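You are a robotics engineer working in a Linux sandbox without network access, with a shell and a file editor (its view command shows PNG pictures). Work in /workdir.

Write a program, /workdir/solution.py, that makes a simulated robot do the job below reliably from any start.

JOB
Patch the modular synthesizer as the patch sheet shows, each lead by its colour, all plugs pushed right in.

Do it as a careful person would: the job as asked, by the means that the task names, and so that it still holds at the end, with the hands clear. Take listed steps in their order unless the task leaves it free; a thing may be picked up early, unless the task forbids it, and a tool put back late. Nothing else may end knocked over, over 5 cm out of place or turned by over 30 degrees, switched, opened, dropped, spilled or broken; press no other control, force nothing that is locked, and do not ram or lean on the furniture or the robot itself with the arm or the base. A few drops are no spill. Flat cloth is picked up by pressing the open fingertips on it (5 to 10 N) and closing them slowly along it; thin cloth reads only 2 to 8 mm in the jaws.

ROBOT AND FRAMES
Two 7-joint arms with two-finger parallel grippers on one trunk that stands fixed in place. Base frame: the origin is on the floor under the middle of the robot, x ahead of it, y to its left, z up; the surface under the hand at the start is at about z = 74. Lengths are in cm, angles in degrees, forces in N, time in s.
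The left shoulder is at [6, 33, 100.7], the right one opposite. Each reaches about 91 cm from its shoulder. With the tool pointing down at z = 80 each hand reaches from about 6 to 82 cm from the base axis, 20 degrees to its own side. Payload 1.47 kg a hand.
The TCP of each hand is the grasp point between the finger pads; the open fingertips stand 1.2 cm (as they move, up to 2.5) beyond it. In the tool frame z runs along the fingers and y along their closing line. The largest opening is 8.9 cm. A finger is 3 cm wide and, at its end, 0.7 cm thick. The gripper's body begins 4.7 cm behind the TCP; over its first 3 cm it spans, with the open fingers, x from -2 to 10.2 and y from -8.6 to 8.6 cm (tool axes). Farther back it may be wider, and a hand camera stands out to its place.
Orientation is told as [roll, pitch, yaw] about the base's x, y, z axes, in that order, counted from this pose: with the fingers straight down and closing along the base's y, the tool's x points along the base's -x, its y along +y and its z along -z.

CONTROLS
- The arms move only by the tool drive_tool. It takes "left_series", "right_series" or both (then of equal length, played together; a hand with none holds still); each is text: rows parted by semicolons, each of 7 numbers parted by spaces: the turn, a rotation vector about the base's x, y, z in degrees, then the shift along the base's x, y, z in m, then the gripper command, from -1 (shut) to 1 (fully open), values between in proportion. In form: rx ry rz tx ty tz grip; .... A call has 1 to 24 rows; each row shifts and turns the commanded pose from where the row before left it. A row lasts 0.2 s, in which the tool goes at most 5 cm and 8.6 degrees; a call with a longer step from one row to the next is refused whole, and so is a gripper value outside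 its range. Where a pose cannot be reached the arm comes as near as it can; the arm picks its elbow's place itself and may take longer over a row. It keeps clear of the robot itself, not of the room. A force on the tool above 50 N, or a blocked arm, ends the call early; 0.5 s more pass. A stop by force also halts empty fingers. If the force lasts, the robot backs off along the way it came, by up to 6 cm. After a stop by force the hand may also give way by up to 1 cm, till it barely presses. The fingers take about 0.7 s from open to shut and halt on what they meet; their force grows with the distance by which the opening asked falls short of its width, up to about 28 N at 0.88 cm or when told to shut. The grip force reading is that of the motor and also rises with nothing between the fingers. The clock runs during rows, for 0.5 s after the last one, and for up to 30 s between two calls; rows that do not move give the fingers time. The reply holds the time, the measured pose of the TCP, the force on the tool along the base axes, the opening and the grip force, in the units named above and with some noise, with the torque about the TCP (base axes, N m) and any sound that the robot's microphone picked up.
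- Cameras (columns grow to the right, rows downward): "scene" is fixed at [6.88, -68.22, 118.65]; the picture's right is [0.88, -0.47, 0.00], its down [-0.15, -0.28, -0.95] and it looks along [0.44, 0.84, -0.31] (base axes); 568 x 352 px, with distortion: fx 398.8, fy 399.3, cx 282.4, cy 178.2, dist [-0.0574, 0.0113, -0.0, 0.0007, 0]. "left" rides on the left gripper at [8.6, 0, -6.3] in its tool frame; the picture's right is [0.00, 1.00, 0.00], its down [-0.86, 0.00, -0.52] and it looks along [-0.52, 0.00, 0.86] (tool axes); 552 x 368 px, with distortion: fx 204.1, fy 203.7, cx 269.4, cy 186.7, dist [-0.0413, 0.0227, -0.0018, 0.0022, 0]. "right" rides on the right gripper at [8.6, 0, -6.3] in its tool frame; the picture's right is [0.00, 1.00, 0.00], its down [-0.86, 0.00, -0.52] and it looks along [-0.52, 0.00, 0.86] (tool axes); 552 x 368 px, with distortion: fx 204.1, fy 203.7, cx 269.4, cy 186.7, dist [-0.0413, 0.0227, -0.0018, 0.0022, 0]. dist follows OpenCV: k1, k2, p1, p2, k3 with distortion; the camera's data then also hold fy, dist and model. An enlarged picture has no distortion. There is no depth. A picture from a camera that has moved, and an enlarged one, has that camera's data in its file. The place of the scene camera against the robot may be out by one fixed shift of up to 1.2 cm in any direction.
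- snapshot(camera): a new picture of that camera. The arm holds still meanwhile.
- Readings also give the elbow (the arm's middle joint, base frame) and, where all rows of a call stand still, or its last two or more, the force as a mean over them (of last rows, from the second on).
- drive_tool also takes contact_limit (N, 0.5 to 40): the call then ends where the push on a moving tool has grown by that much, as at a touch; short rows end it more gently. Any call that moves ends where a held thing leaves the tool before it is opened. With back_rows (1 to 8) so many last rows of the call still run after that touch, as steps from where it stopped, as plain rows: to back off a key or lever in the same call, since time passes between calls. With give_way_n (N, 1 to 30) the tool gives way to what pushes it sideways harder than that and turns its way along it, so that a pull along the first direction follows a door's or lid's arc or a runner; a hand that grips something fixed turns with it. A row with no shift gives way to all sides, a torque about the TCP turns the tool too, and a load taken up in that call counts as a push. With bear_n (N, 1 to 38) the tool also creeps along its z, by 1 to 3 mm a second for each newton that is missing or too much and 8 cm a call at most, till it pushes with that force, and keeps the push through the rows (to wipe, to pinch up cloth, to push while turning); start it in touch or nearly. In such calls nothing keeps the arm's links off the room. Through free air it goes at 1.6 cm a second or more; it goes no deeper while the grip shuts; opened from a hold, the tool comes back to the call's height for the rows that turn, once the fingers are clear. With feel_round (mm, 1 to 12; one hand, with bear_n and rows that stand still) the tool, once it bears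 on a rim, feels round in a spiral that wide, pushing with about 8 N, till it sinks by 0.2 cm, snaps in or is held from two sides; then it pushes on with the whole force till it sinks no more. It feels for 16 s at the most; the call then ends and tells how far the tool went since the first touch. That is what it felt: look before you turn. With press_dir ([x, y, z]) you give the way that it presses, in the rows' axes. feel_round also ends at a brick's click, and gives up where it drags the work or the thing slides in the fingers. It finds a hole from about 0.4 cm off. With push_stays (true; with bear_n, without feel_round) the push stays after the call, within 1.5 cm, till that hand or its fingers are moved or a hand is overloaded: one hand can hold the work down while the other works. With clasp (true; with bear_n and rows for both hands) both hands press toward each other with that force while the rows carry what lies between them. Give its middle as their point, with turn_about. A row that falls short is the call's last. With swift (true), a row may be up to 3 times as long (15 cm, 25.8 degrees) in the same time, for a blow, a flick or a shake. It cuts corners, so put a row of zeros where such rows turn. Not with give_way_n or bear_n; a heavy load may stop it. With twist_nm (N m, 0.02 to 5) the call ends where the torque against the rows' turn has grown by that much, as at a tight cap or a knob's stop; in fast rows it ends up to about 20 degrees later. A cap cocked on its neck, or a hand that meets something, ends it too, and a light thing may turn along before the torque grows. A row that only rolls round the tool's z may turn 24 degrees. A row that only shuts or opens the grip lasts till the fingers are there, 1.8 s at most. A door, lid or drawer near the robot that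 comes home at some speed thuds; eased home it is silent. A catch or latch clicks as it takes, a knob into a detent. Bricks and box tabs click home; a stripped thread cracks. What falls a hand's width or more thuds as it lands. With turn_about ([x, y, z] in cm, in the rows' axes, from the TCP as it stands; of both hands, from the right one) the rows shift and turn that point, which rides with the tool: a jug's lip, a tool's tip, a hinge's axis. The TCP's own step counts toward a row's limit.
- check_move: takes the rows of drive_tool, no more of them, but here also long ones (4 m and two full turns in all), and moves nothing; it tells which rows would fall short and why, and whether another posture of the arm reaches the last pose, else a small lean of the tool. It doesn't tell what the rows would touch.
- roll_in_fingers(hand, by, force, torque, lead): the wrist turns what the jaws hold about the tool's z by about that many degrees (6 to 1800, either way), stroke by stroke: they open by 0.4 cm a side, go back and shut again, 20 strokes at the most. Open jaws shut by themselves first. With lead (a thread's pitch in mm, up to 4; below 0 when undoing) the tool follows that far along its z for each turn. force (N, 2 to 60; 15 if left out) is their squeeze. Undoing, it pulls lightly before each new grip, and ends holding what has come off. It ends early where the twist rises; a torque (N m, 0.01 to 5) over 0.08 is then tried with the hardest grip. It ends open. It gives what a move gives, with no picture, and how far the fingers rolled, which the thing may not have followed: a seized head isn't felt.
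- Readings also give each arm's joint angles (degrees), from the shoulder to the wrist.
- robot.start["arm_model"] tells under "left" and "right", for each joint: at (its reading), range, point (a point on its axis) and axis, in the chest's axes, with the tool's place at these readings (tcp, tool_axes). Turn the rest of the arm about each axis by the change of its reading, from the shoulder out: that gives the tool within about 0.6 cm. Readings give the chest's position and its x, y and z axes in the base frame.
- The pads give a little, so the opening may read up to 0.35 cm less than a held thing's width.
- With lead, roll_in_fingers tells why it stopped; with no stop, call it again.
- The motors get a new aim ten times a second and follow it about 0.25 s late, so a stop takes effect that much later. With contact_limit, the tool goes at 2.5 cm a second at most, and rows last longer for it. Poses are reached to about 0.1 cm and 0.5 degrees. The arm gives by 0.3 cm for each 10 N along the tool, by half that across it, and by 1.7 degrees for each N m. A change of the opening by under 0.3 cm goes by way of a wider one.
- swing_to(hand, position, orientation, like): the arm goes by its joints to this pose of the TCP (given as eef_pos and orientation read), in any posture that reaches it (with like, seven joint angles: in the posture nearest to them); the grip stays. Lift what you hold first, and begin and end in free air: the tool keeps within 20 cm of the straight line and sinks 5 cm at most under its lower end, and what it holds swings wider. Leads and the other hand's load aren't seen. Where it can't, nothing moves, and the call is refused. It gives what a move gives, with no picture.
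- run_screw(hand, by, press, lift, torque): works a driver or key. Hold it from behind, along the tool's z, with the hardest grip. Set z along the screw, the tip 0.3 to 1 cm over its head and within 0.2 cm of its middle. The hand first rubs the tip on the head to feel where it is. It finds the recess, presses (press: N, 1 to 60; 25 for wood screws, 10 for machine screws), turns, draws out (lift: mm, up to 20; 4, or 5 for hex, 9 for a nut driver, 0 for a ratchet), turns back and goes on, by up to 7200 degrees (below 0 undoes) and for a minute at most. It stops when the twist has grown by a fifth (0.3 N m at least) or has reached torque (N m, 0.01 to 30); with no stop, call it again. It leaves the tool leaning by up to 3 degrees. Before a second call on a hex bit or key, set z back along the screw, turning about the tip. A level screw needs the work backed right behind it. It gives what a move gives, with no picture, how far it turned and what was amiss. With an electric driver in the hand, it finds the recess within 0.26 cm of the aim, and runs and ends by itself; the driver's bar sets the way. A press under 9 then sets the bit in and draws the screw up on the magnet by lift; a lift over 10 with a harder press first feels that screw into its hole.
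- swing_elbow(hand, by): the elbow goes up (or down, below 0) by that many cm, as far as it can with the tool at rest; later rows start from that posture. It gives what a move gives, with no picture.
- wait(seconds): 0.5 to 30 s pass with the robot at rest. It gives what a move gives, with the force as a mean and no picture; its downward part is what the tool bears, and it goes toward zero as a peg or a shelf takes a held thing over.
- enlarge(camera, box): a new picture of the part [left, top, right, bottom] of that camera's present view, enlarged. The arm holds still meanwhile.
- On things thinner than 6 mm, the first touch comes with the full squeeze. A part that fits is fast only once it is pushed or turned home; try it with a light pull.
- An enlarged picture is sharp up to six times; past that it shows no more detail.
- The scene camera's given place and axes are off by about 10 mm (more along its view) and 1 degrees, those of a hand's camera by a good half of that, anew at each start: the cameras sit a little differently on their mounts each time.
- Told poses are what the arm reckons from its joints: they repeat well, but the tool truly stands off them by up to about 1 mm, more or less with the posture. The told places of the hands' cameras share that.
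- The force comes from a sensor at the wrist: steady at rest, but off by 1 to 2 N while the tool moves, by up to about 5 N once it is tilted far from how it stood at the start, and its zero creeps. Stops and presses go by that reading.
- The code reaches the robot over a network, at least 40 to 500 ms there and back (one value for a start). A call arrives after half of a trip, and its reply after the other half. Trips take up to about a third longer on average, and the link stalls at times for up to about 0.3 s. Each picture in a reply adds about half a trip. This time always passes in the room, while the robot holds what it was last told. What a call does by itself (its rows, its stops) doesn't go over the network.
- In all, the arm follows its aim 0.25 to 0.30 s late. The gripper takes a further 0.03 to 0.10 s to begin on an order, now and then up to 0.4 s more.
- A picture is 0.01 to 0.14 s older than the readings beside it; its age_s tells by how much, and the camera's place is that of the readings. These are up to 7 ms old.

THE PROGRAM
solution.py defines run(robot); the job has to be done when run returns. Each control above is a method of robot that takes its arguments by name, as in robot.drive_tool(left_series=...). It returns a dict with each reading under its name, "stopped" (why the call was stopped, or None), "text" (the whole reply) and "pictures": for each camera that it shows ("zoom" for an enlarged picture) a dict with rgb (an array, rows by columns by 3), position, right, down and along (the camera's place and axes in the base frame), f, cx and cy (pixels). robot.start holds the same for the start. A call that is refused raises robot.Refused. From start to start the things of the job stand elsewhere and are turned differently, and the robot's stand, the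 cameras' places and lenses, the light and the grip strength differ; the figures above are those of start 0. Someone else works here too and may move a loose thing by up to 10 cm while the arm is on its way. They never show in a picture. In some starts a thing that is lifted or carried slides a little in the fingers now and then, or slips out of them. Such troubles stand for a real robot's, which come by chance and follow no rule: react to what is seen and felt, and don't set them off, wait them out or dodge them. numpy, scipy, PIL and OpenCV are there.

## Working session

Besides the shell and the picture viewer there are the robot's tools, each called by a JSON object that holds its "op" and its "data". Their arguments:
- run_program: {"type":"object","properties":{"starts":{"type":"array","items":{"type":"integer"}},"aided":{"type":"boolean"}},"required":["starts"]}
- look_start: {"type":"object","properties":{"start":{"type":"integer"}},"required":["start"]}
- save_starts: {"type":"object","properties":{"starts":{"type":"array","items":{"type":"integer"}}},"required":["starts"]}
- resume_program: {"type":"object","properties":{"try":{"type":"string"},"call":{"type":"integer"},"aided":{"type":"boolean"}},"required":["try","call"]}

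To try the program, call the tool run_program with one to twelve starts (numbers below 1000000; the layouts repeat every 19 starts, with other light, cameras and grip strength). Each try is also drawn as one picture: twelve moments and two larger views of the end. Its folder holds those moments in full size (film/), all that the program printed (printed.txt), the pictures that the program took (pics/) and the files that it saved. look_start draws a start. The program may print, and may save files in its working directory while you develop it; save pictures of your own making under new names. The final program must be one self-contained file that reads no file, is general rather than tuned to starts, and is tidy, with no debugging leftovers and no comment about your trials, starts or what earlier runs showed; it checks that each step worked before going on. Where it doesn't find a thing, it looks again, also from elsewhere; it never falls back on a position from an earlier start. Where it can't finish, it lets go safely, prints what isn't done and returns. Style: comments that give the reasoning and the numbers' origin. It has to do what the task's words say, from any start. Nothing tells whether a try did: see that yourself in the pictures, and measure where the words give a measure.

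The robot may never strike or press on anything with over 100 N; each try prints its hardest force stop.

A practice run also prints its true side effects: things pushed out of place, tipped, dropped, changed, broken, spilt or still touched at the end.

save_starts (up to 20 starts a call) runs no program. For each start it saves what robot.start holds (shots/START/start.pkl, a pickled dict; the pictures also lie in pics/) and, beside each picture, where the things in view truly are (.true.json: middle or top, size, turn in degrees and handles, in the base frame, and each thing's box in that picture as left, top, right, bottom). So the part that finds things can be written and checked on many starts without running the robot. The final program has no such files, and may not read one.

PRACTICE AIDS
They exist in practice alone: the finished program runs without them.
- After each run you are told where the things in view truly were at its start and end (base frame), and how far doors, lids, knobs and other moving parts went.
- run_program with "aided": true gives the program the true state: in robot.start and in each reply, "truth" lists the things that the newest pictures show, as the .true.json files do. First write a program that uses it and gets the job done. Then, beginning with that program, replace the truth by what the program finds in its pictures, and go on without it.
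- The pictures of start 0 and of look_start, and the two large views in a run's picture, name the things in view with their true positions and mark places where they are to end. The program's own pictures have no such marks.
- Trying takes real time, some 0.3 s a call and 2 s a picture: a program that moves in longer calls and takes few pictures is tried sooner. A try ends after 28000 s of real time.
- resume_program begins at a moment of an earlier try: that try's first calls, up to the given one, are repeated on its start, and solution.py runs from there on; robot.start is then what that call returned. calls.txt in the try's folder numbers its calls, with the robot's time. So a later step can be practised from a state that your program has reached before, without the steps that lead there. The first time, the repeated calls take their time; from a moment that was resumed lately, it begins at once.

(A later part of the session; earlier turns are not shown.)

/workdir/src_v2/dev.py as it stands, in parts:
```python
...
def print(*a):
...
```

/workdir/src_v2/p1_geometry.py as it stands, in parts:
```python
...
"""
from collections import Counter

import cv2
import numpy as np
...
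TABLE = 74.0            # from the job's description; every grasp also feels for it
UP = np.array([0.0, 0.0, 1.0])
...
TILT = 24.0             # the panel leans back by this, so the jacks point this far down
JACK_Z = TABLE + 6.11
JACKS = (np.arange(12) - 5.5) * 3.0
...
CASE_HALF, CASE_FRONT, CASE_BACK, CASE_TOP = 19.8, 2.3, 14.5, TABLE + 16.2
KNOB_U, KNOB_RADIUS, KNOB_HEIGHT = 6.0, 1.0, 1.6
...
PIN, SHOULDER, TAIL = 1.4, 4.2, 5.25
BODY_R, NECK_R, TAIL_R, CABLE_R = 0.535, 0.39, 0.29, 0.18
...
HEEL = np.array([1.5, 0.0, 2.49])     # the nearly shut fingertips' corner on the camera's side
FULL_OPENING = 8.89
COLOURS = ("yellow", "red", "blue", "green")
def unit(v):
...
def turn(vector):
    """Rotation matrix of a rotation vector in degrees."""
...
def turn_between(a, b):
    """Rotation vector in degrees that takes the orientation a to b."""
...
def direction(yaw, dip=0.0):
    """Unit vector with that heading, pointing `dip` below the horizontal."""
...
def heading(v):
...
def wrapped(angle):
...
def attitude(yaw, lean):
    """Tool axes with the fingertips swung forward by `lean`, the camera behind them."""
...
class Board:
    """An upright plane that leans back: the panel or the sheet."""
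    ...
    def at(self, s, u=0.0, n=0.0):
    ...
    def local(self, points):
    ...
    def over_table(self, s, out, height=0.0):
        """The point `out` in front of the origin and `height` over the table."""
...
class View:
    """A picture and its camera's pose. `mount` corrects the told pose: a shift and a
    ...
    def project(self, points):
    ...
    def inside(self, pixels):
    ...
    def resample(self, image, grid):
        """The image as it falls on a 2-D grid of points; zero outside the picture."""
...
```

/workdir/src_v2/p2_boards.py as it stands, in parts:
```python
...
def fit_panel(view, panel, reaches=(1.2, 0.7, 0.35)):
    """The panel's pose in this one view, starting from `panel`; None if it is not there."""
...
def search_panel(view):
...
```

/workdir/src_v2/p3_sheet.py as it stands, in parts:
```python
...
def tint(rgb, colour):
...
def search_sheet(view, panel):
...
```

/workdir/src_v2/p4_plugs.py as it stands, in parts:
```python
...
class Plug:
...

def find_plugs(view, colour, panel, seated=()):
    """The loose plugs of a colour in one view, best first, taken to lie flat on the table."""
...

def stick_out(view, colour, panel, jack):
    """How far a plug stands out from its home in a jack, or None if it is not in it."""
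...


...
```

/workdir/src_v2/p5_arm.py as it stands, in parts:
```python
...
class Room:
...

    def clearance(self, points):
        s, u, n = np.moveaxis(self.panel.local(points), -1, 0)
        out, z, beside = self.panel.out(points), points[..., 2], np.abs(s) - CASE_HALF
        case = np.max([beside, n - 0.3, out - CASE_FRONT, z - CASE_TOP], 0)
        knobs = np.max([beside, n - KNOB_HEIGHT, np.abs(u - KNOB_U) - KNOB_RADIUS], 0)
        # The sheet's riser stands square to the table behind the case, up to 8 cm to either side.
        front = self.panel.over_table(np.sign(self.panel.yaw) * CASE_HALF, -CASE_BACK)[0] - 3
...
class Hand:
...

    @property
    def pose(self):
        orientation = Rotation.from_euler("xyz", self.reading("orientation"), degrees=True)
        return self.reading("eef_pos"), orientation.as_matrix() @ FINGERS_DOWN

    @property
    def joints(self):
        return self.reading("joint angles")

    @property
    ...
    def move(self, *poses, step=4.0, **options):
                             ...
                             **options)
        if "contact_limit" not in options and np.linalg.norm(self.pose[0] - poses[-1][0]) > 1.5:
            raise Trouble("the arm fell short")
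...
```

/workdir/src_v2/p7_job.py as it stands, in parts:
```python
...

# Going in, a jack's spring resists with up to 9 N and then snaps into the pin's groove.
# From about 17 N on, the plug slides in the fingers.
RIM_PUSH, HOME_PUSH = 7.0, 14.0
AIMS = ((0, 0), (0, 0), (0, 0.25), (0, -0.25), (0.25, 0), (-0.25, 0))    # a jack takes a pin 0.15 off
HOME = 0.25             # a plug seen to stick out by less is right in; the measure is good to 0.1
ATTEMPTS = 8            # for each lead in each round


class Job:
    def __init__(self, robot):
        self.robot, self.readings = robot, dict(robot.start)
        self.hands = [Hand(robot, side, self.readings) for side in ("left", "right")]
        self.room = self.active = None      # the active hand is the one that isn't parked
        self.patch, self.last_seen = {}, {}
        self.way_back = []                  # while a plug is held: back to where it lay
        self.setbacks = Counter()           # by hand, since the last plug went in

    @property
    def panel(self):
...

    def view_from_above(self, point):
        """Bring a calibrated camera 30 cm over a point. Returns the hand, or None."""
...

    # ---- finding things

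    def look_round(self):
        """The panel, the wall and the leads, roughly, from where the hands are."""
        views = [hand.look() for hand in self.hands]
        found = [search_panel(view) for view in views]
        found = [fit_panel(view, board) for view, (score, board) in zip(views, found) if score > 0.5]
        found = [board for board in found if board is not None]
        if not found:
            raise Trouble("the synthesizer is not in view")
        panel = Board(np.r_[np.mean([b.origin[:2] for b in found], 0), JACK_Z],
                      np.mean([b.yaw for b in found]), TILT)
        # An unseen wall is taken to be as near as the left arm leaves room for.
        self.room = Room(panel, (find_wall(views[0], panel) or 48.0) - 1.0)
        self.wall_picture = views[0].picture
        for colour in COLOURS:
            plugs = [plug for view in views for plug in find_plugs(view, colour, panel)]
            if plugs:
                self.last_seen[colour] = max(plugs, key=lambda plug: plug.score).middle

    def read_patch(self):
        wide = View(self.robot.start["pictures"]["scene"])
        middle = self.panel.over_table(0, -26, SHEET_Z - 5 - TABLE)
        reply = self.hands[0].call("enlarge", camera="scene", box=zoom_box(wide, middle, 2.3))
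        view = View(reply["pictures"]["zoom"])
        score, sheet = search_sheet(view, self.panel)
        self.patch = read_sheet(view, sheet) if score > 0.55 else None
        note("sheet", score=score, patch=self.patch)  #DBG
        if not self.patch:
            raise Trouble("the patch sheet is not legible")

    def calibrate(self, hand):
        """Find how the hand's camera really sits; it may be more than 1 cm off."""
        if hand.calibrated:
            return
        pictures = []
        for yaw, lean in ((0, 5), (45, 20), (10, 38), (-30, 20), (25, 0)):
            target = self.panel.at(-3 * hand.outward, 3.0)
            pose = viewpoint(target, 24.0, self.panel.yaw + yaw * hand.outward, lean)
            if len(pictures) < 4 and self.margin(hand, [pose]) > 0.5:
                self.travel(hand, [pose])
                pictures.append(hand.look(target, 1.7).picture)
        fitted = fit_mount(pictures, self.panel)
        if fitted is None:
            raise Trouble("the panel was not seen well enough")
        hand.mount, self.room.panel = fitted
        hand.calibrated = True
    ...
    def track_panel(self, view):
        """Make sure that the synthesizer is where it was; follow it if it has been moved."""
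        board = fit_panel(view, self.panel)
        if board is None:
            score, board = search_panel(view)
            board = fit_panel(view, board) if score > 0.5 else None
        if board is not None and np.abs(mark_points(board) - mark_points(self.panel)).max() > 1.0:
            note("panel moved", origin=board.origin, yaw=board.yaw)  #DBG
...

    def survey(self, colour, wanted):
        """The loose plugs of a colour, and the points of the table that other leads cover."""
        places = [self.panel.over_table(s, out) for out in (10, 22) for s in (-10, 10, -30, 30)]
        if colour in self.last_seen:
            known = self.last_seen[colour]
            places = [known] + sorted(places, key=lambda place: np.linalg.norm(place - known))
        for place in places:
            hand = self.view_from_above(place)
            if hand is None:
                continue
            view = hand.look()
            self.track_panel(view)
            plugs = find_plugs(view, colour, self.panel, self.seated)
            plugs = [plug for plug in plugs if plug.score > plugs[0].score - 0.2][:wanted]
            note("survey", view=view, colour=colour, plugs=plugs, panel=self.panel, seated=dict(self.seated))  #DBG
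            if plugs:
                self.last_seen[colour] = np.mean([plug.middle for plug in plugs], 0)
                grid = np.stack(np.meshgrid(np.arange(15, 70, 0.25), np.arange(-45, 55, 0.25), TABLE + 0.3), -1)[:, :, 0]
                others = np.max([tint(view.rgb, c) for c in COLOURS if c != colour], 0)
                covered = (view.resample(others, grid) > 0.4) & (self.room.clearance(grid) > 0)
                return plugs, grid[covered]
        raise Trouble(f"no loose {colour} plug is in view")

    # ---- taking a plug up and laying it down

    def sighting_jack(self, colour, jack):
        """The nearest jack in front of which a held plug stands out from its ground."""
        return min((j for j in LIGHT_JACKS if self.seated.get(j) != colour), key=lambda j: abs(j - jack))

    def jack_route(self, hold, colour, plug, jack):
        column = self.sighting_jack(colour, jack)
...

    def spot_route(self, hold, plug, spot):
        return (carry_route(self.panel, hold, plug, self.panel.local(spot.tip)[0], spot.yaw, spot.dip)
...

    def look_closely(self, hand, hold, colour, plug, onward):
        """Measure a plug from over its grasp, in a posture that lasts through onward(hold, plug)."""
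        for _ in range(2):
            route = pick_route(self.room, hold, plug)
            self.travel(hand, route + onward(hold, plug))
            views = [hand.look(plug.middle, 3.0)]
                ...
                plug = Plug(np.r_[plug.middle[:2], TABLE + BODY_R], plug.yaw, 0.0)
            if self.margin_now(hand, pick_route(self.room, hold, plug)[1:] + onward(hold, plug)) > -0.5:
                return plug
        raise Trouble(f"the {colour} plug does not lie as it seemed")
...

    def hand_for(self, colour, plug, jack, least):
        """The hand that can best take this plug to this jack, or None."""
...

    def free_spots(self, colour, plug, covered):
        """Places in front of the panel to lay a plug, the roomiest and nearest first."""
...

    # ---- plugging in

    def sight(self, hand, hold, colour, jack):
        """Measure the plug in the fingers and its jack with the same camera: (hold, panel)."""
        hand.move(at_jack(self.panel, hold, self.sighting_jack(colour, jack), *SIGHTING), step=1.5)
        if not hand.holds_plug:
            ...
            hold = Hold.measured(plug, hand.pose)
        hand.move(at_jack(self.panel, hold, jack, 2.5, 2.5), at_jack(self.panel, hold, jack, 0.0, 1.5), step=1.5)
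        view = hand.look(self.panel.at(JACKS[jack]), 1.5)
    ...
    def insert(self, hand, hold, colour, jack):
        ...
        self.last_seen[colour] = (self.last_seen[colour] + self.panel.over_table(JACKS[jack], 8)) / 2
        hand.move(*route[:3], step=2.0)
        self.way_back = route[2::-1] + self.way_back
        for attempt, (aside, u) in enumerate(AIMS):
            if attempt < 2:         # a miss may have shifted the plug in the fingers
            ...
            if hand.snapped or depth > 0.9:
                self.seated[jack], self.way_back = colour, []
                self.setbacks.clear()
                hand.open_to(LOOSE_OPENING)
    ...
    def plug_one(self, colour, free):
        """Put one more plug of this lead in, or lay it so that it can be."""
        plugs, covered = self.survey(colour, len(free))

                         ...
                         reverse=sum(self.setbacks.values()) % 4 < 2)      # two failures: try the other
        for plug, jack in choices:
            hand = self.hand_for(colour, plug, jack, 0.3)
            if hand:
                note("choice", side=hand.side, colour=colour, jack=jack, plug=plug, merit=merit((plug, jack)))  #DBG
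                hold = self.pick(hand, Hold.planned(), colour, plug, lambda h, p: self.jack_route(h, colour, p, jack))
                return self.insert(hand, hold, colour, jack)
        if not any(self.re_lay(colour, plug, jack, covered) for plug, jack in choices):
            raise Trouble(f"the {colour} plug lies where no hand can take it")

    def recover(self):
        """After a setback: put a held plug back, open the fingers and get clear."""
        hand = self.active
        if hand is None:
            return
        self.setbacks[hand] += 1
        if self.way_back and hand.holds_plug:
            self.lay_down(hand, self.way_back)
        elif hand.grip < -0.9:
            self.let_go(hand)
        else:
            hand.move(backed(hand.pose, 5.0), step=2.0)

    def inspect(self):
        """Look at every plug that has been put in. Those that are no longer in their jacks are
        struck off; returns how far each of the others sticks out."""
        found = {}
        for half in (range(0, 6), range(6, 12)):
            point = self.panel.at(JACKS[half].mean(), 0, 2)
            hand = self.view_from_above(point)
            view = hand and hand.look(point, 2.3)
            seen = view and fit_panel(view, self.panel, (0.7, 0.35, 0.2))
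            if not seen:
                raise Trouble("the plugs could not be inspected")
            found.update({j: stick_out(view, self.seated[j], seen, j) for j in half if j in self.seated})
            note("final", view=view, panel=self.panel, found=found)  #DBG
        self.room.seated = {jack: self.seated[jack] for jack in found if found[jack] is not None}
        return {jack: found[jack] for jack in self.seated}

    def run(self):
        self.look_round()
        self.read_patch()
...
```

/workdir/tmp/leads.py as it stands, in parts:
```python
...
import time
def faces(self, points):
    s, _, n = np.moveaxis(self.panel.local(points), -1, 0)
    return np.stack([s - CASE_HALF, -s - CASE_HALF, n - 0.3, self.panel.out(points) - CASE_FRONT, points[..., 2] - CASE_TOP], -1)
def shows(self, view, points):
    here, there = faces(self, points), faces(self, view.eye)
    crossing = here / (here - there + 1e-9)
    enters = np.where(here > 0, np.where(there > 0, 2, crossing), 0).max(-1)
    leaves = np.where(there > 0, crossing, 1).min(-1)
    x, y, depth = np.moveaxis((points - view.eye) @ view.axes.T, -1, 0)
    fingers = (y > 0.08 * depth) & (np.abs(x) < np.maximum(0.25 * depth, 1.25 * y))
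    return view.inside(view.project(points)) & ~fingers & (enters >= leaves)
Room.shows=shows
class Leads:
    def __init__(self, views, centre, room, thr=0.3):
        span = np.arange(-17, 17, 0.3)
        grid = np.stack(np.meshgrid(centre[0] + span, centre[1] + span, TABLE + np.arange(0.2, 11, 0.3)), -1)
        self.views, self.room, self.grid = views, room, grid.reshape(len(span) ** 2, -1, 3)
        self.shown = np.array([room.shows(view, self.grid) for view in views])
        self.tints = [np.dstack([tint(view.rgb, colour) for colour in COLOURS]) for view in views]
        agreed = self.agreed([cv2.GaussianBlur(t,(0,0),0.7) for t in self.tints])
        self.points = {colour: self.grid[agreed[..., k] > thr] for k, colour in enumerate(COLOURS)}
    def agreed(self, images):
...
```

View /workdir/tmp/m.png

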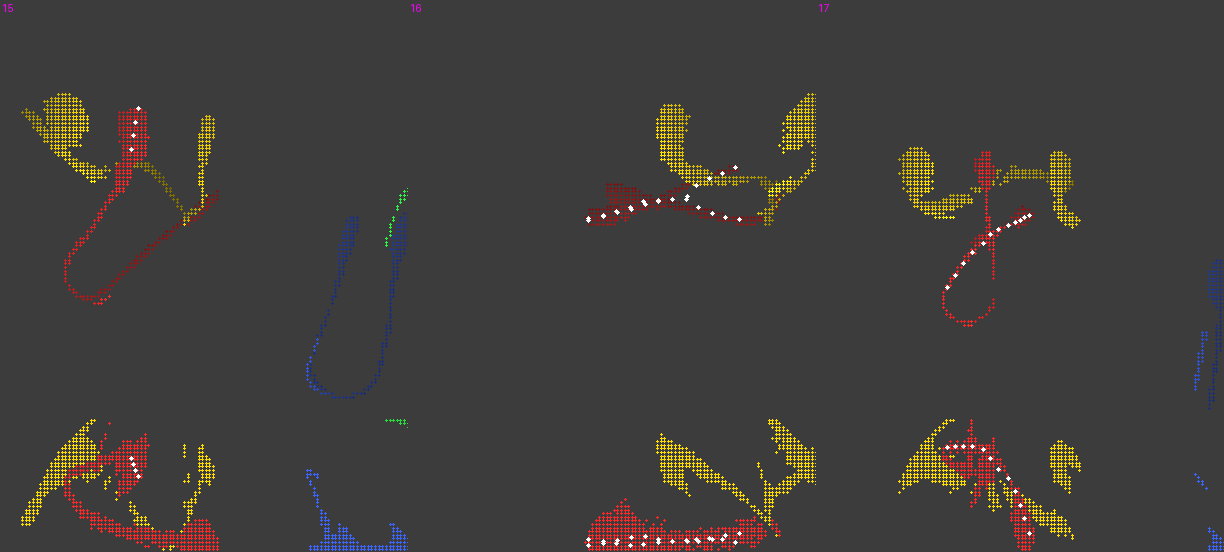

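```bash
cd /workdir; python3 - <<'E'
s=open('src/p4_plugs.py').read()
a=s.index('def find_plugs('); b=s.index('def stick_out(')
s=s[:a]+'''def plug_scores(views, images, rows, margin):
    """How well plugs, as rows of (middle, yaw, dip), fit several views. None lies in the
    table; where the views leave it open, one lies flat on it."""
    over = rows[:, 2] - resting_height(rows[:, 4])
    seen = [outline_scores(view, image, rows[:, :3], direction(rows[:, 3], rows[:, 4]), margin)
            for view, image in zip(views, images)]
    return np.mean(seen, 0) - 0.5 * np.maximum(-over - 0.15, 0) - 0.01 * over - 0.0005 * np.abs(rows[:, 4])


def plugs_at(peaks, strengths, showing):
    """Try a plug at the strongest of the points where a lead looks thick; showing(point)
    gives the views of it and their tints. Returns those that fit, the best first."""
    found, strengths = [], strengths.copy()
    while len(found) < 8 and strengths.any():
        peak = peaks[strengths.argmax()]
        strengths[np.linalg.norm((peaks - peak) * [1, 1, 0.6], axis=1) < 1.3] = 0
        score = partial(plug_scores, *showing(peak), margin=0.25)
        tries = np.array([[*(peak + d * direction(yaw, dip)), yaw, dip] for dip in (-20, 0, 20, 45, 70)
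                          for yaw in range(0, 360, 12) for d in np.arange(-1.2, 1.3, 0.4)])
        tries[:, 2] = np.maximum(tries[:, 2], resting_height(tries[:, 4]))
        row, height = climb(score, tries[score(tries).argmax()], [0.3, 0.3, 0.4, 6, 8], 8)
        found.append(Plug(row[:3], row[3], row[4], height))
    kept = []
    for plug in sorted(found, key=lambda p: -p.score):
        # The same plug is found again reversed or shifted along its axis.
        if plug.score > 0.45 and all(np.linalg.norm(np.cross(plug.middle - p.middle, p.axis)) > 0.95
                                     or np.linalg.norm(plug.middle - p.middle) > 3.2 for p in kept):
            kept.append(plug)
    return kept


def glimpse_plugs(view, colour, room):
    """The loose plugs of a colour in one view, roughly: as if they lay on the table."""
    image, panel = tint(view.rgb, colour), room.panel
    for jack in room.seated:        # plugs in their jacks would pass for plugs farther off
        ends = view.project(panel.at(JACKS[jack], 0, np.array([0, TAIL - PIN])))
        width = 1.5 * view.f / np.linalg.norm(panel.at(JACKS[jack]) - view.eye)
        cv2.line(image, *map(tuple, np.clip(ends, -999, 9999).astype(int).tolist()), 0, int(width) + 1)
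    x, y = np.meshgrid(np.arange(12, panel.origin[0] + 14, 0.2), np.arange(-55, 66, 0.2))
    grid = np.stack([x, y, np.full(x.shape, TABLE + BODY_R)], -1)
    thick = cv2.GaussianBlur(view.resample(image, grid), (0, 0), 1.8)     # fades a bare cable
    likely = (thick > 0.35) & (cv2.GaussianBlur(thick, (0, 0), 7) < 0.5)  # and drops what is too wide
    likely &= room.faces(grid).max(-1) > 0
    return plugs_at(grid[likely], thick[likely], lambda point: ([view], [image]))


def fit_plug(views, colour, plug):
    """A plug's full pose from close views."""
    images = [cv2.GaussianBlur(tint(view.rgb, colour), (0, 0), 1.5) for view in views]
    row = np.r_[plug.middle, plug.yaw, plug.dip]
    row, _ = climb(partial(plug_scores, views, images, margin=0.3), row, [0.5, 0.5, 0.5, 7, 10])
    row, height = climb(partial(plug_scores, views, images, margin=0.08), row, [0.15, 0.15, 0.1, 2, 4])
    return Plug(row[:3], row[3], row[4], height)


class Leads:
    """The leads round a point, in space: the cells of a grid that have a lead's colour in
    every view that shows them, and in two at least."""

    def __init__(self, views, centre, room):
        span = np.arange(-17, 17, 0.3)
        grid = np.meshgrid(centre[0] + span, centre[1] + span, TABLE + np.arange(0.2, 11, 0.3))
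        self.views, self.room, self.grid = views, room, np.stack(grid, -1).reshape(len(span) ** 2, -1, 3)
        self.sight = unit(centre - np.mean([view.eye for view in views], 0))
        self.shown = np.array([room.shows(view, self.grid) for view in views])
        agreed = self.agreed([np.dstack([tint(view.rgb, c) for c in COLOURS]) for view in views], 0.7)
        self.cells = {colour: self.grid[agreed[..., k] > 0.3] for k, colour in enumerate(COLOURS)}

    def agreed(self, images, blur):
        values = [np.where(shown[..., None], np.atleast_3d(view.resample(cv2.GaussianBlur(image, (0, 0), blur), self.grid)), 1)
                  for view, image, shown in zip(self.views, images, self.shown)]
        return np.min(values, 0) * (self.shown.sum(0) >= 2)[..., None]

    def loose_plugs(self, colour):
        images = [tint(view.rgb, colour) for view in self.views]
        thick = self.agreed(images, 2.4)[..., 0]        # a cable is 2.4 pixels wide, and fades
        s, u, n = np.moveaxis(self.room.panel.local(self.grid), -1, 0)
        likely = (thick > 0.4) & ((np.abs(s) > CASE_HALF) | (n > 7) | (u < -2.5))     # not at the jacks

        def showing(point):
            return zip(*[pair for pair in zip(self.views, images) if self.room.shows(pair[0], point)])

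        return plugs_at(self.grid[likely], thick[likely], showing)

    def trace(self, colour, plug):
        """Points of a lead, one a cm from the tip of this plug on, as far as 14 cm."""
        line, way = [plug.tip - d * plug.axis for d in range(6)], -plug.axis
        while len(line) < 15:
            offsets = self.cells[colour] - line[-1]
            distances = np.linalg.norm(offsets, axis=1)
            ahead = (distances > 0.9) & (distances < 2.2) & (offsets @ way > 0.75 * distances)
            if ahead.sum() < 3:
                break
            way = unit(offsets[ahead].mean(0))
            line.append(line[-1] + way)
        return np.array(line)

    def others(self, colour, line):
        """The cells of all leads but for the traced piece. Cells are smeared along the sight."""
        offsets = self.cells[colour][:, None] - np.r_[line, (line[1:] + line[:-1]) / 2]
        offsets -= 0.6 * (offsets @ self.sight)[..., None] * self.sight
        rest = self.cells[colour][np.linalg.norm(offsets, axis=-1).min(1) > 1.05]
        return np.concatenate([rest] + [self.cells[c] for c in COLOURS if c != colour])


def crowding(cells, grasp):
    """How many cells lie in the way of the open fingers as they come down to a grasp."""
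    x, y, z = ((cells - grasp[0]) @ grasp[1]).T
    return np.count_nonzero((np.abs(x) < 1.9) & (np.abs(y) < 1.6) & (z < HEEL[2]))


'''+s[b:]
open('src/p4_plugs.py','w').write(s)

s=open('src/p1_geometry.py').read()
s=s.replace("from collections import Counter\n","from collections import Counter\nfrom functools import partial\n")
open('src/p1_geometry.py','w').write(s)

s=open('src/p5_arm.py').read()
s=s.replace('''    def clearance(self, points):
        s, u, n = np.moveaxis(self.panel.local(points), -1, 0)
        out, z, beside = self.panel.out(points), points[..., 2], np.abs(s) - CASE_HALF
        case = np.max([beside, n - 0.3, out - CASE_FRONT, z - CASE_TOP], 0)
        knobs = np.max([beside, n - KNOB_HEIGHT, np.abs(u - KNOB_U) - KNOB_RADIUS], 0)
''','''    def faces(self, points):
        """How far the points are outside each face of the case."""
        s, _, n = np.moveaxis(self.panel.local(points), -1, 0)
        return np.stack([s - CASE_HALF, -s - CASE_HALF, n - 0.3, self.panel.out(points) - CASE_FRONT,
                         points[..., 2] - CASE_TOP], -1)

    def shows(self, view, points):
        """Whether a hand's camera sees the points, past its own fingers and past the case."""
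        x, y, depth = np.moveaxis((points - view.eye) @ view.axes.T, -1, 0)
        fingers = (y > 0.08 * depth) & (np.abs(x) < np.maximum(0.25 * depth, 1.25 * y))
        here, there = self.faces(points), self.faces(view.eye)
        crossing = here / (here - there + 1e-9)
        enters = np.where(here > 0, np.where(there > 0, 2, crossing), 0).max(-1)
        leaves = np.where(there > 0, crossing, 1).min(-1)
        return view.inside(view.project(points)) & ~fingers & (enters >= leaves)

    def clearance(self, points):
        s, u, n = np.moveaxis(self.panel.local(points), -1, 0)
        z, case = points[..., 2], self.faces(points).max(-1)
        knobs = np.max([np.abs(s) - CASE_HALF, n - KNOB_HEIGHT, np.abs(u - KNOB_U) - KNOB_RADIUS], 0)
''')
s=s.replace('''    @property
    def holds_plug(self):
        """The shut fingers read a plug's body, not its neck, a cable or two things."""
        return self.grip < -0.9 and 0.9 < self.reading("opening") < 1.25
''','''    @property
    def holds_something(self):
        return self.grip < -0.9 and self.reading("opening") > CABLE_R

    @property
    def holds_plug(self):
        """The shut fingers read a plug's body, not its neck, a cable or two things."""
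        return self.grip < -0.9 and 0.9 < self.reading("opening") < 1.25
''')
open('src/p5_arm.py','w').write(s)
E
cat tmp/t3.py tmp/t13.py
```

```text
import sys,time,pickle; sys.path.insert(0,'tmp')
import sol; from sol import *; from truth import things; from t1 import true_panel
sol.note=lambda *a,**k:None
WALL=[64,58.7,49,49,53.6,48.8,54.3,64,59,64,58.7,48.9,59,48.9,48.9,54,53.5,48.5,58.5]
PATCH={'yellow':[1,5],'red':[3,4],'blue':[6,9],'green':[8,10]}
class Fake:
    def __init__(s,i): s.start=pickle.load(open(f'shots/{i}/start.pkl','rb'))
def job(i):
    J=Job(Fake(i)); J.room=Room(true_panel(i),WALL[i])
    for h in('left','right'): J.readings[h+'_joint angles']=PARKED
    return J
def rate(J,c,p,j):
    hold=Hold.planned(); r=pick_route(J.room,hold,p)+J.jack_route(hold,c,p,j); hc=J.room.hand_clearance(r)
    return '%s%s'%tuple('%.0f'%m if (m:=J.margin(h,r))>0.3 else '-' for h in J.hands) if hc>=0.2 else 'xx'
if __name__=='__main__':
  for i in range(19):
    J=job(i); T=J.panel; s='%2d'%i; t=time.time()
    for c in COLOURS:
        tr=sorted([x for x in things(i) if x['name']==c+' mini plug'],key=lambda x:-x['centre'][1]); s+=' |'+c[0]
        for x in tr:
            p=Plug(np.r_[(np.array(x['centre'])-0.2*direction(x['yaw']+90))[:2],TABLE+BODY_R],x['yaw']+90,0); s+=' '+rate(J,c,p,PATCH[c][0])
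        for j in PATCH[c]: J.seated[j]=c
    J.room.seated={1:'yellow'}; s+=' |B'
    for yaw in (40,70,100): s+=' '+rate(J,'yellow',Plug(T.over_table(-27,12,0.535),T.yaw+yaw,0),5)
    J.room.seated={1:'yellow',5:'yellow',8:'green'}; s+=' |'
    for yaw in (-40,-70,-100): s+=' '+rate(J,'green',Plug(T.over_table(24,11,0.535),T.yaw+yaw,0),10)
    print(s,round(time.time()-t,1))
from t3 import *
J=job(0); K=J.hands[0].model; pos,ax,P,H=K.chain(PARKED[None]); print((P[0,6]-pos[0])@ax[0], (P[0,5]-pos[0])@ax[0])
for i in range(19):
    J=job(i); T=J.panel; s='%2d'%i
    for c in COLOURS:
        tr=sorted([x for x in things(i) if x['name']==c+' mini plug'],key=lambda x:-x['centre'][1]); s+=' |'+c[0]
        ps=[Plug(np.r_[(np.array(x['centre'])-0.2*direction(x['yaw']+90))[:2],TABLE+BODY_R],x['yaw']+90,0) for x in tr]
        rs=[rate(J,c,p,PATCH[c][0]) for p in ps]; s+=' '+' '.join(rs)
        if all(r in('--','xx') for r in rs):
            class Stop(Exception): pass
            def pick(hand,hold,colour,plug,onward): raise Stop()
            J.pick=pick; got=[]; sol.note=lambda t,**k:got.append(k); t=time.time()
            try: J.re_lay(c,ps[0],PATCH[c][0],np.zeros((0,3))); s+=' NOLAY'
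            except Stop: k=got[-1]; s+=f" [{k['side'][0]} h{k['hold']} s{T.local(ps[0].middle)[0]:.0f}>{T.local(k['spot'].middle)[0]:.0f} y{ps[0].yaw:.0f}>{k['spot'].yaw:.0f} {time.time()-t:.0f}s]"
        for j in PATCH[c]: J.seated[j]=c
    print(s)
```

```bash
cd /workdir; python3 - <<'E'
s=open('src/p7_job.py').read()
def rep(a,b,new):
    global s
    i=s.index(a); j=s.index(b,i) if b else len(s)
    s=s[:i]+new+s[j:]

rep('# Going in, a jack','class Job:','''# Going in, a jack's spring resists with up to 9 N and then snaps into the pin's groove.
# From about 17 N on, the plug slides in the fingers.
RIM_PUSH, HOME_PUSH = 7.0, 14.0
SNAG = 5.0              # a free lead pulls with less; 8 N would draw a plug out of its jack
AIMS = ((0, 0), (0, 0), (0, 0.25), (0, -0.25), (0.25, 0), (-0.25, 0))    # a jack takes a pin 0.15 off
HOME = 0.25             # a plug seen to stick out by less is right in; the measure is good to 0.1
TRIANGLE = ((-14, 0), (8, 10), (8, -10))      # three views, by lean and cm aside, fix a lead in space
ROUNDS, SETBACKS = 3, 7                       # rounds of the job, and setbacks with one lead in each


''')
rep("        self.setbacks = Counter() ","\n    @property","""        self.setbacks = Counter()           # by hand, since the last plug went in
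        self.tried = np.zeros((0, 3))       # where leads were gripped since then
""")
rep('    def view_from_above(','    # ---- finding things','''    def go_over(self, point, stops):
        """Bring a calibrated camera 30 cm from a point, to the first of the stops (lean, cm
        aside) and ready for the others. Returns the hand and the stops' poses."""
        for hand in sorted(self.hands, key=lambda h: -h.outward * point[1] - 12 * (h is self.active)):
            azimuth = heading(point - hand.model.shoulder)
            for inward in (0, 8):
                for yaw in (self.panel.yaw, azimuth + 25 * hand.outward, azimuth - 25 * hand.outward):
                    poses = [viewpoint(point + (aside - inward * hand.outward) * direction(yaw + 90), 30.0, yaw, lean)
                             for lean, aside in stops]
                    if self.margin(hand, poses) > 1:
                        self.calibrate(hand)
                        self.travel(hand, poses)
                        return hand, poses
        return None, []

''')
rep('    def look_round(','    def calibrate(','''    def look_round(self):
        """The panel, the wall and the leads, roughly, from where the hands are."""
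        for lean in (0, 15, -15):
            for hand in self.hands if lean else ():
                hand.move((hand.pose[0] + 3 * UP, attitude(0, lean)))
            views = [hand.look() for hand in self.hands]
            found = [board for board in map(locate_panel, views) if board is not None]
            if found:
                break
        else:
            raise Trouble("the synthesizer is not in view")
        panel = Board(np.r_[np.mean([b.origin[:2] for b in found], 0), JACK_Z],
                      np.mean([b.yaw for b in found]), TILT)
        # An unseen wall is taken to be as near as the left arm leaves room for.
        self.room = Room(panel, (find_wall(views[0], panel) or 48.0) - 1.0)
        self.wall_picture = views[0].picture
        for colour in COLOURS:
            plugs = [plug for view in views for plug in glimpse_plugs(view, colour, self.room)]
            if plugs:
                self.last_seen[colour] = max(plugs, key=lambda plug: plug.score).middle

    def sheet_views(self):
        """The sheet in the fixed camera, then in a hand's from over the case."""
        middle = self.panel.over_table(0, -26, SHEET_Z - 5 - TABLE)
        box = zoom_box(View(self.robot.start["pictures"]["scene"]), middle, 2.3)
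        yield View(self.hands[0].call("enlarge", camera="scene", box=box)["pictures"]["zoom"])
        for hand in self.hands:
            for lean in (35, 20):
                pose = viewpoint(middle, 48.0, self.panel.yaw, lean)
                if self.margin(hand, [pose]) > 1:
                    self.travel(hand, [pose])
                    yield hand.look(middle, 1.3)

    def read_patch(self):
        for view in self.sheet_views():
            score, sheet = search_sheet(view, self.panel)
            patch = read_sheet(view, sheet) if score > 0.55 else None
            note("sheet", view=view, score=score, patch=patch)  #DBG
            if patch:
                return patch
        raise Trouble("the patch sheet is not legible")

''')
s=s.replace('''        if fitted is None:
            raise Trouble("the panel was not seen well enough")''','''        if fitted is None:
            self.track_panel(hand.look())
            raise Trouble("the panel was not seen well enough")''')
s=s.replace('''        board = fit_panel(view, self.panel)
        if board is None:
            score, board = search_panel(view)
            board = fit_panel(view, board) if score > 0.5 else None
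''','''        board = fit_panel(view, self.panel) or locate_panel(view)
''')
rep('    def survey(','    # ---- taking a plug up','''    def survey(self, colour, wanted):
        """The loose plugs of a colour and the leads round them."""
        places = [self.panel.over_table(s, out) for out in (10, 22) for s in (-10, 10, -30, 30)]
        if colour in self.last_seen:
            known = self.last_seen[colour]
            places = [known] + sorted(places, key=lambda place: np.linalg.norm(place - known))
        for place in places:
            for may_move_on in (True, False):
                hand, poses = self.go_over(place, TRIANGLE)
                views = [hand.look()] if hand else []
                for view in views:
                    self.track_panel(view)
                plugs = [plug for view in views for plug in glimpse_plugs(view, colour, self.room)]
                if not (may_move_on and plugs and np.linalg.norm(plugs[0].middle - place) > 7):
                    break
                place = plugs[0].middle
            if hand and (plugs or place is places[0]):
                for pose in poses[1:]:
                    hand.move(pose)
                    views.append(hand.look())
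                leads = Leads(views, place, self.room)
                plugs = leads.loose_plugs(colour)
                plugs = [plug for plug in plugs if plug.score > plugs[0].score - 0.15][:wanted]
                note("survey", views=views, colour=colour, point=place, plugs=plugs, panel=self.panel, seated=dict(self.seated))  #DBG
                if plugs:
                    self.last_seen[colour] = np.mean([plug.middle for plug in plugs], 0)
                    return plugs, leads
        raise Trouble(f"no loose {colour} plug is in view")

''')
rep('    def spot_route(','    def look_closely(','''    def spot_route(self, hold, plug, slide, spot):
        """Draw a plug back low, from under whatever lies over it, and take it to a spot. It
        comes down backward, so that it trails flat even if it dangles."""
        drawn = Plug(plug.middle - slide * plug.axis + 0.6 * UP, plug.yaw, 0.0)
        return ([hold.pose(drawn.tip, drawn.yaw)]
                + carry_route(self.panel, hold, drawn, self.panel.local(spot.tip)[0], spot.yaw, 0.0)
                + [hold.pose(spot.tip + ahead * spot.axis + up * UP, spot.yaw) for ahead, up in ((2, 5), (0, 0.6))])

''')
rep('    def pick(','    def hand_for(','''    def close_on(self, hand, grasp, on_table):
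        """Come down to a grasp from over it and shut the fingers. Returns whether they felt the table."""
        self.tried = np.r_[self.tried, [grasp[0]]]
        over = grasp[0] + 0.6 * UP, grasp[1]
        hand.move(backed(over, HOVER - 1), backed(over, 3.0))
        if hand.move(over, step=0.5, contact_limit=4.0):
            raise Trouble("the fingers came down on something")
        touched = hand.move((grasp[0] - 0.3 * on_table * UP, grasp[1]), step=0.12, contact_limit=2.0)
        sunk = grasp[0][2] - hand.pose[0][2]  #DBG
        hand.open_to(0.0)
        note("grasp", touched=touched, sunk=sunk, flat=on_table, opening=hand.reading("opening"), off=hand.pose[0] - grasp[0], q=hand.joints)  #DBG
        return on_table and touched

    def pick(self, hand, colour, plug, jack):
        """Take a plug for its jack and return how it is held."""
        self.calibrate(hand)
        hold = Hold.planned()
        plug = self.look_closely(hand, hold, colour, plug, jack)
        felt_table = self.close_on(hand, hold.pose(plug.tip, plug.yaw, plug.dip), plug.dip == 0)
        if not hand.holds_plug:
            raise Trouble(f"the fingers did not close on the {colour} plug alone")
        # The pads centre the plug; a flat one lies on the table that they have just felt.
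        held = Hold.measured(plug, hand.pose)
        position = hold.position + (held.position - hold.position) * [1, 0, not felt_table]
        return Hold(position, turn([0, turn_between(hold.axes, held.axes)[1], 0]) @ hold.axes)

    def carry(self, hand, *poses, retrace=False):
        """Take a held lead through the poses; with `retrace`, a setback will come back this way."""
        for pose in poses:
            if retrace:
                self.way_back.insert(0, (hand.pose[0] + 0.6 * UP, hand.pose[1]))
            before = hand.reading("wrist_force")  #DBG
            if hand.move(pose, step=2.0, contact_limit=SNAG):
                note("caught", force=hand.reading("wrist_force") - before, at=hand.pose[0], aim=pose[0])  #DBG
                raise Trouble("the lead is caught on something")

    def lay_down(self, hand, route):
        if not hand.move(*route, step=2.0, contact_limit=SNAG):
            hand.shift(-0.9 * UP, step=0.15, contact_limit=2.0)
        self.let_go(hand)

    def let_go(self, hand):
        self.way_back = []
        hand.open_to(LOOSE_OPENING)
        self.withdraw(hand)

    def withdraw(self, hand):
        """Draw the open fingers out from among the leads."""
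        low = hand.pose
        clear = backed(low, max(TABLE + 13 - low[0][2], 4.0))
        hand.move(clear, step=2.0, contact_limit=SNAG)
        hand.grip = 2 * READY_OPENING / FULL_OPENING - 1

''')
s=s.replace('''    def look_closely(self, hand, hold, colour, plug, onward):
        """Measure a plug from over its grasp, in a posture that lasts through onward(hold, plug)."""''','''    def look_closely(self, hand, hold, colour, plug, jack):
        """Measure a plug from over its grasp, in a posture that lasts all the way to its jack."""''')
s=s.replace("route + onward(hold, plug))","route + self.jack_route(hold, colour, plug, jack))")
s=s.replace('''            if self.margin_now(hand, pick_route(self.room, hold, plug)[1:] + onward(hold, plug)) > -0.5:
''','''            route = pick_route(self.room, hold, plug)[1:] + self.jack_route(hold, colour, plug, jack)
            if self.margin_now(hand, route) > -0.5:
''')
rep('    def free_spots(','    # ---- plugging in','''    def times_tried(self, grasp):
        return np.count_nonzero(np.linalg.norm(self.tried - grasp[0], axis=1) < 1.0)

    def free_spots(self, colour, plug, others):
        """Places in front of the panel to lay a plug, the roomiest and nearest first. Let go,
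        a plug turns its tail to where its cable comes from: the bow of a lead whose other
        end is in, or else the rest of the lead on the table."""
        bows = [self.panel.over_table(JACKS[jack], 15, BODY_R) for jack, c in self.seated.items() if c == colour]
        anchor = bows[0] if bows else plug.middle - 12 * direction(plug.yaw)
        places = [self.panel.over_table(s, out, BODY_R) for s in range(-33, 34, 3) for out in (9, 12, 15)]
        spots = [Plug(place, heading(place - anchor) + swerve, 0.0) for place in places for swerve in (-20, 0, 20)
                 if 8 < np.linalg.norm(place - anchor) < (16 if bows else 36) and np.linalg.norm(place - plug.middle) > 4]

        def merit(spot):
            offsets = (others - spot.middle) * [1, 1, 0]
            along = np.clip(offsets @ spot.axis, -4.0, 2.0)
            gap = np.linalg.norm(offsets - along[:, None] * spot.axis, axis=1).min(initial=4.0)
            return (10 * gap - 0.5 * np.linalg.norm(spot.middle - plug.middle) - 0.1 * abs(wrapped(spot.yaw - plug.yaw))
                    - 0.3 * abs(wrapped(spot.yaw - heading(spot.middle - anchor))))

        return sorted(spots, key=merit, reverse=True)

    def grips(self, line, others):
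        """Ways to take hold of a lead near its plug, the clearest and nearest first: the hand,
        the hold, and the straight, level plug that stands in for that piece of the lead."""
        options = []
        for behind in range(2, len(line) - 1):
            tangent = unit(line[behind - 1] - line[behind + 1])
            # The fingertips go 1.2 below the cable, or down to the table.
            gripped = np.r_[line[behind, :2], max(line[behind, 2] - 1.2, TABLE) + BODY_R]
            yaw = heading(tangent)
            piece = Plug(gripped + (behind - MIDDLE) * direction(yaw), yaw, 0.0)
            for lean, turned_round in ((0.0, True), (0.0, False), (TILT, True), (TILT, False)):
                hold = Hold.planned(lean, turned_round, behind + (0.7 if lean else 1.5))
                grasp = hold.pose(piece.tip, yaw)
                cost = (abs(behind - 3) + 8 * abs(tangent[2]) + 0.1 * lean + 12 * self.times_tried(grasp)
                        + 5 * np.sqrt(crowding(others, grasp)))
                options.append((cost, hold, piece, grasp))
        for _, hold, piece, grasp in sorted(options, key=lambda option: option[0]):
            for hand in self.hands:
                if self.margin(hand, [backed(grasp, HOVER), grasp]) > 0.5:
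                    yield hand, hold, piece

    def re_lay(self, colour, plug, jack, leads):
        """Lay a plug that is covered, hangs or is out of reach where a hand can take it to its jack."""
        line = leads.trace(colour, plug)
        others = leads.others(colour, line)
        offsets = others - plug.tip
        over = (np.abs(offsets @ direction(plug.yaw + 90)) < 0.8) & (offsets[:, 2] > 0)
        behind = -offsets[over] @ direction(plug.yaw)
        slide = behind[behind < TAIL + 1].max(initial=0.0)
        spots = list(islice((spot for spot in self.free_spots(colour, plug, others)[:90]
                             if self.hand_for(colour, spot, jack, 1.0)), 8))
        for hand, hold, piece in islice(self.grips(line, others), 12):
            grasp = hold.pose(piece.tip, piece.yaw)
            for spot in spots:
                route = [backed(grasp, HOVER), grasp] + self.spot_route(hold, piece, slide, spot)
                if self.margin(hand, route) > 0.5:
                    note("re-lay", side=hand.side, piece=piece, behind=-hold.position[0], tool=hold.axes[:, 0], crowd=crowding(others, grasp), slide=slide, spot=spot)  #DBG
                    self.travel(hand, route)
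                    self.close_on(hand, grasp, piece.middle[2] < TABLE + BODY_R + 0.3)
                    if not hand.holds_something:
                        raise Trouble(f"the fingers missed the {colour} lead")
                    self.last_seen[colour] = spot.middle
                    self.carry(hand, *route[2:-2], retrace=True)
                    self.lay_down(hand, route[-2:])
                    return True
        return False

''')
s=s.replace("hand.move(at_jack(self.panel, hold, self.sighting_jack(colour, jack), *SIGHTING), step=1.5)","self.carry(hand, at_jack(self.panel, hold, self.sighting_jack(colour, jack), *SIGHTING))")
s=s.replace("hand.move(at_jack(self.panel, hold, jack, 2.5, 2.5), at_jack(self.panel, hold, jack, 0.0, 1.5), step=1.5)","self.carry(hand, at_jack(self.panel, hold, jack, 2.5, 2.5), at_jack(self.panel, hold, jack, 0.0, 1.5))")
s=s.replace('''        hand.move(*route[:3], step=2.0)
        self.way_back = route[2::-1] + self.way_back
''','''        self.carry(hand, *route[:3], retrace=True)
        self.way_back.insert(0, route[2])
''')
s=s.replace('''                self.seated[jack], self.way_back = colour, []
''','''                self.seated[jack], self.way_back, self.tried = colour, [], np.zeros((0, 3))
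''')
s=s.replace("plugs, covered = self.survey(colour, len(free))","plugs, leads = self.survey(colour, len(free))")
rep("        for plug, jack in choices:\n            hand = self.hand_for",None,'''        for plug, jack in choices:
            grasp = Hold.planned().pose(plug.tip, plug.yaw, plug.dip)
            crowd = crowding(leads.others(colour, leads.trace(colour, plug)), grasp)
            hand = crowd < 4 and self.times_tried(grasp) < 2 and self.hand_for(colour, plug, jack, 0.3)
            note("choice", side=hand and hand.side, colour=colour, jack=jack, plug=plug, crowd=crowd, merit=merit((plug, jack)))  #DBG
            if hand:
                return self.insert(hand, self.pick(hand, colour, plug, jack), colour, jack)
        if not any(self.re_lay(colour, plug, jack, leads) for plug, jack in choices):
            raise Trouble(f"the {colour} plug lies where no hand can take it")

    def push_again(self, jack, sticks_out):
        """Push home a plug that is in its jack but not right in."""
        hold = Hold.planned()
        grasp = at_jack(self.panel, hold, jack, -0.3, sticks_out + 0.6 - PIN)
        route = [backed(grasp, 7.0), grasp]
        colour = self.seated.pop(jack)      # this one is no obstacle
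        hand = max(self.hands, key=lambda h: self.margin(h, route) + 0.5 * (h is self.active))
        try:
            self.calibrate(hand)
            self.travel(hand, route)
        finally:
            self.seated[jack] = colour
        hand.open_to(LOOSE_OPENING)
        if hand.move(grasp, step=1.0, contact_limit=4.0):
            raise Trouble("the fingers came down on something")
        self.push_home(hand, hold, self.panel, jack, sticks_out)

    # ---- checking, and getting over setbacks

    def inspect(self):
        """See which of the sheet's jacks hold their plugs. Returns how far each of those sticks out."""
        wanted = {jack: colour for colour, jacks in self.patch.items() for jack in jacks}
        found = {}
        for stop in ((0, 0), (-10, 6), (-10, -6)):     # a cable may hide a plug from one side
            for half in (range(0, 6), range(6, 12)):
                doubtful = [jack for jack in half if jack in wanted and found.get(jack, PIN) > HOME]
                point = self.panel.at(JACKS[half].mean(), 0, 2)
                hand = doubtful and self.go_over(point, [stop])[0]
                view = hand and hand.look(point, 2.3)
                seen = view and fit_panel(view, self.panel, (0.7, 0.35, 0.2))
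                for jack in doubtful if seen else ():
                    gap = stick_out(view, wanted[jack], seen, jack)
                    if gap is not None:
                        found[jack] = min(gap, found.get(jack, PIN))
                if seen:  #DBG
                    note("final", view=view, panel=self.panel, found={j: round(float(g), 2) for j, g in found.items() if j in half})  #DBG
        self.room.seated = {jack: wanted[jack] for jack in found}
        return found

    def recover(self):
        """After a setback: put a held lead back, open the fingers and get clear."""
        hand = self.active
        self.setbacks[hand] += 1
        if hand is None:
            return
        if self.way_back and hand.holds_something:
            self.lay_down(hand, self.way_back)
        elif hand.grip < -0.9:
            self.let_go(hand)
        elif hand.pose[0][2] < SAFE_Z - 5:
            self.withdraw(hand)

    def attempt(self, step, *arguments):
        """Take a step. After a setback, leave the hand empty and clear, and return False."""
        try:
            step(*arguments)
            return True
        except Trouble as trouble:
            print(f"setback: {trouble}")
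        for _ in range(2):
            try:
                self.recover()
                break
            except Trouble as trouble:
                print(f"setback in getting clear: {trouble}")
                self.way_back = []
        return False

    def plug_lead(self, colour):
        for _ in range(2 + SETBACKS):
            free = [jack for jack in self.patch[colour] if jack not in self.seated]
            if free:
                self.attempt(self.plug_one, colour, free)

    def check(self):
        self.gaps = {}
        self.gaps = self.inspect()

    def undone(self):
        return [f"{colour} plug in jack {jack + 1}" for colour, jacks in self.patch.items()
                for jack in jacks if self.gaps.get(jack, PIN) > HOME]

    def run(self):
        self.look_round()
        for hand in self.hands:
            hand.open_to(READY_OPENING)
            self.attempt(self.park, hand)
        self.patch = self.read_patch()
        for _ in range(ROUNDS):
            for colour in self.patch:       # in the sheet's order
                self.plug_lead(colour)
            self.attempt(self.check)
            loose = {jack: gap for jack, gap in self.gaps.items() if gap > HOME}
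            for jack, gap in loose.items():
                self.attempt(self.push_again, jack, gap)
            if loose:
                self.attempt(self.check)
            if not self.undone():
                break
        if self.active:
            self.attempt(self.park, self.active)
        print("in:", len(self.gaps), "worst %.2f" % max(self.gaps.values(), default=9))  #DBG
        print(f"Not done: {', '.join(self.undone())}." if self.undone() else "All plugs are right in.")


def run(robot):
    try:
        Job(robot).run()
    except Trouble as trouble:      # only before anything has been taken up
        print(f"Nothing is patched: {trouble}.")
''')
s=s.replace("self.patch, self.last_seen = {}, {}","self.patch, self.last_seen, self.gaps = {}, {}, {}")
open('src/p7_job.py','w').write(s)

s=open('src/p2_boards.py').read()
s+='''

def locate_panel(view):
    score, board = search_panel(view)
    return fit_panel(view, board) if score > 0.5 else None
'''
open('src/p2_boards.py','w').write(s)
s=open('src/p1_geometry.py').read()
s=s.replace("from functools import partial\n","from functools import partial\nfrom itertools import islice\n")
open('src/p1_geometry.py','w').write(s)
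s=open('src/p5_arm.py').read()
s=s.replace('''if "contact_limit" not in options and np.linalg.norm''','''if not touched and np.linalg.norm''')
open('src/p5_arm.py','w').write(s)
E
python3 build.py dev
cat > tmp/t15.py <<'E'
import sys; sys.path.insert(0,'/workdir/tmp')
from t3 import *
from L import load,montage
from leads import draw
class Stop(Exception): pass
def stop(*a): raise Stop()
ims=[]
for r,i,free in ((15,11,[4]),(16,1,[3,4]),(17,6,[4])):
    kw=[kw for t,c,kw in load(r) if t=='stereo'][0]
    J=job(i); J.room.panel=kw['panel']; J.room.seated=kw['seated']; t=time.time()
    Ld=Leads(kw['views'],kw['point'],J.room); P=Ld.loose_plugs('red')
    print(r,[(np.round(p.middle,1),round(p.yaw),round(p.dip),round(p.score,2)) for p in P],time.time()-t)
    print('  glimpse',[(np.round(p.middle,1),round(p.yaw),round(p.dip),round(p.score,2)) for p in glimpse_plugs(kw['views'][0],'red',J.room)],time.time()-t)
    P=[p for p in P if p.score>P[0].score-0.15][:len(free)]
    J.survey=lambda c,w:(P,Ld); J.travel=stop; J.calibrate=lambda h:None
    def note(tag,**k): print('  ',tag,{a:((np.round(b.middle,1),round(b.yaw)) if isinstance(b,Plug) else b) for a,b in k.items()})
    sol.note=note
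    try: J.plug_one('red',free)
    except Stop: pass
    except Trouble as e: print(e)
    print(time.time()-t)
E
python3 tmp/t15.py
```

```text
15 [(array([51.8,  1.3, 74.7]), -49, 9, np.float64(0.81)), (array([54.1,  7.5, 82.5]), 180, -23, np.float64(0.52))] 0.8048031330108643
  glimpse [(array([51.9,  0.8, 76.8]), -25, 72, np.float64(0.93)), (array([51.8,  1.3, 74.5]), -50, 1, np.float64(0.82)), (array([57.6, 10. , 74.5]), -20, 0, np.float64(0.56)), (array([47.6, 14.6, 75.1]), 154, -6, np.float64(0.56)), (array([47.6, 14.1, 76.3]), 128, 50, np.float64(0.51))] 1.0543997287750244
   choice {'side': np.False_, 'colour': 'red', 'jack': 4, 'plug': (array([51.8,  1.3, 74.7]), -49), 'crowd': np.int64(52), 'merit': np.float64(-0.5560667324120264)}
   re-lay {'side': 'left', 'piece': (array([51.9,  1.4, 74.6]), -49), 'behind': np.float64(8.0), 'tool': array([-1.,  0.,  0.]), 'crowd': np.int64(0), 'slide': np.float64(5.0790405144030055), 'spot': (array([46.6, -1.6, 74.5]), -83)}
2.1658992767333984
16 [(array([40.3, 19.4, 74.7]), 101, 9, np.float64(0.78)), (array([42.1, 17.8, 74.6]), 77, 1, np.float64(0.77))] 1.001737356185913
  glimpse [(array([40.2, 19.4, 75.2]), 110, -36, np.float64(0.94)), (array([41.8, 17.8, 75.8]), 76, 11, np.float64(0.8)), (array([40.2, 18.5, 76.7]), -66, 57, np.float64(0.77)), (array([40.3,  6. , 74.9]), -80, 17, np.float64(0.51))] 1.2163026332855225
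   choice {'side': np.False_, 'colour': 'red', 'jack': 3, 'plug': (array([42.1, 17.8, 74.6]), 77), 'crowd': np.int64(48), 'merit': np.float64(8.687637483694907)}
   choice {'side': np.False_, 'colour': 'red', 'jack': 4, 'plug': (array([42.1, 17.8, 74.6]), 77), 'crowd': np.int64(48), 'merit': np.float64(8.387637483694908)}
   choice {'side': np.False_, 'colour': 'red', 'jack': 3, 'plug': (array([40.3, 19.4, 74.7]), 101), 'crowd': np.int64(78), 'merit': np.float64(-14.616241138071613)}
   choice {'side': np.False_, 'colour': 'red', 'jack': 4, 'plug': (array([40.3, 19.4, 74.7]), 101), 'crowd': np.int64(78), 'merit': np.float64(-17.916241138071612)}
   re-lay {'side': 'left', 'piece': (array([42.9, 17.7, 74.5]), 71), 'behind': np.float64(10.0), 'tool': array([-1.,  0.,  0.]), 'crowd': np.int64(0), 'slide': np.float64(0.0), 'spot': (array([39.5, 29.7, 74.5]), 90)}
2.1908040046691895
17 [(array([48. ,  2.3, 76.8]), -61, 69, np.float64(0.8))] 0.9534125328063965
  glimpse [(array([47.9,  2.4, 77. ]), -62, 74, np.float64(0.91)), (array([50.1,  6. , 77.3]), 18, 77, np.float64(0.7)), (array([40. , 10.4, 77. ]), 118, 72, np.float64(0.64)), (array([47.1,  6.5, 74.5]), -45, -2, np.float64(0.56)), (array([38.8,  9.3, 76.1]), 89, 45, np.float64(0.56))] 1.2155086994171143
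   choice {'side': np.False_, 'colour': 'red', 'jack': 4, 'plug': (array([48. ,  2.3, 76.8]), -61), 'crowd': np.int64(134), 'merit': np.float64(-0.11898338284212158)}
   re-lay {'side': 'left', 'piece': (array([52. ,  1.7, 82.1]), -36), 'behind': np.float64(13.0), 'tool': array([ 1., -0., -0.]), 'crowd': np.int64(0), 'slide': np.float64(5.820604865747846), 'spot': (array([41.6, -4.8, 74.5]), -75)}
2.188028573989868
```

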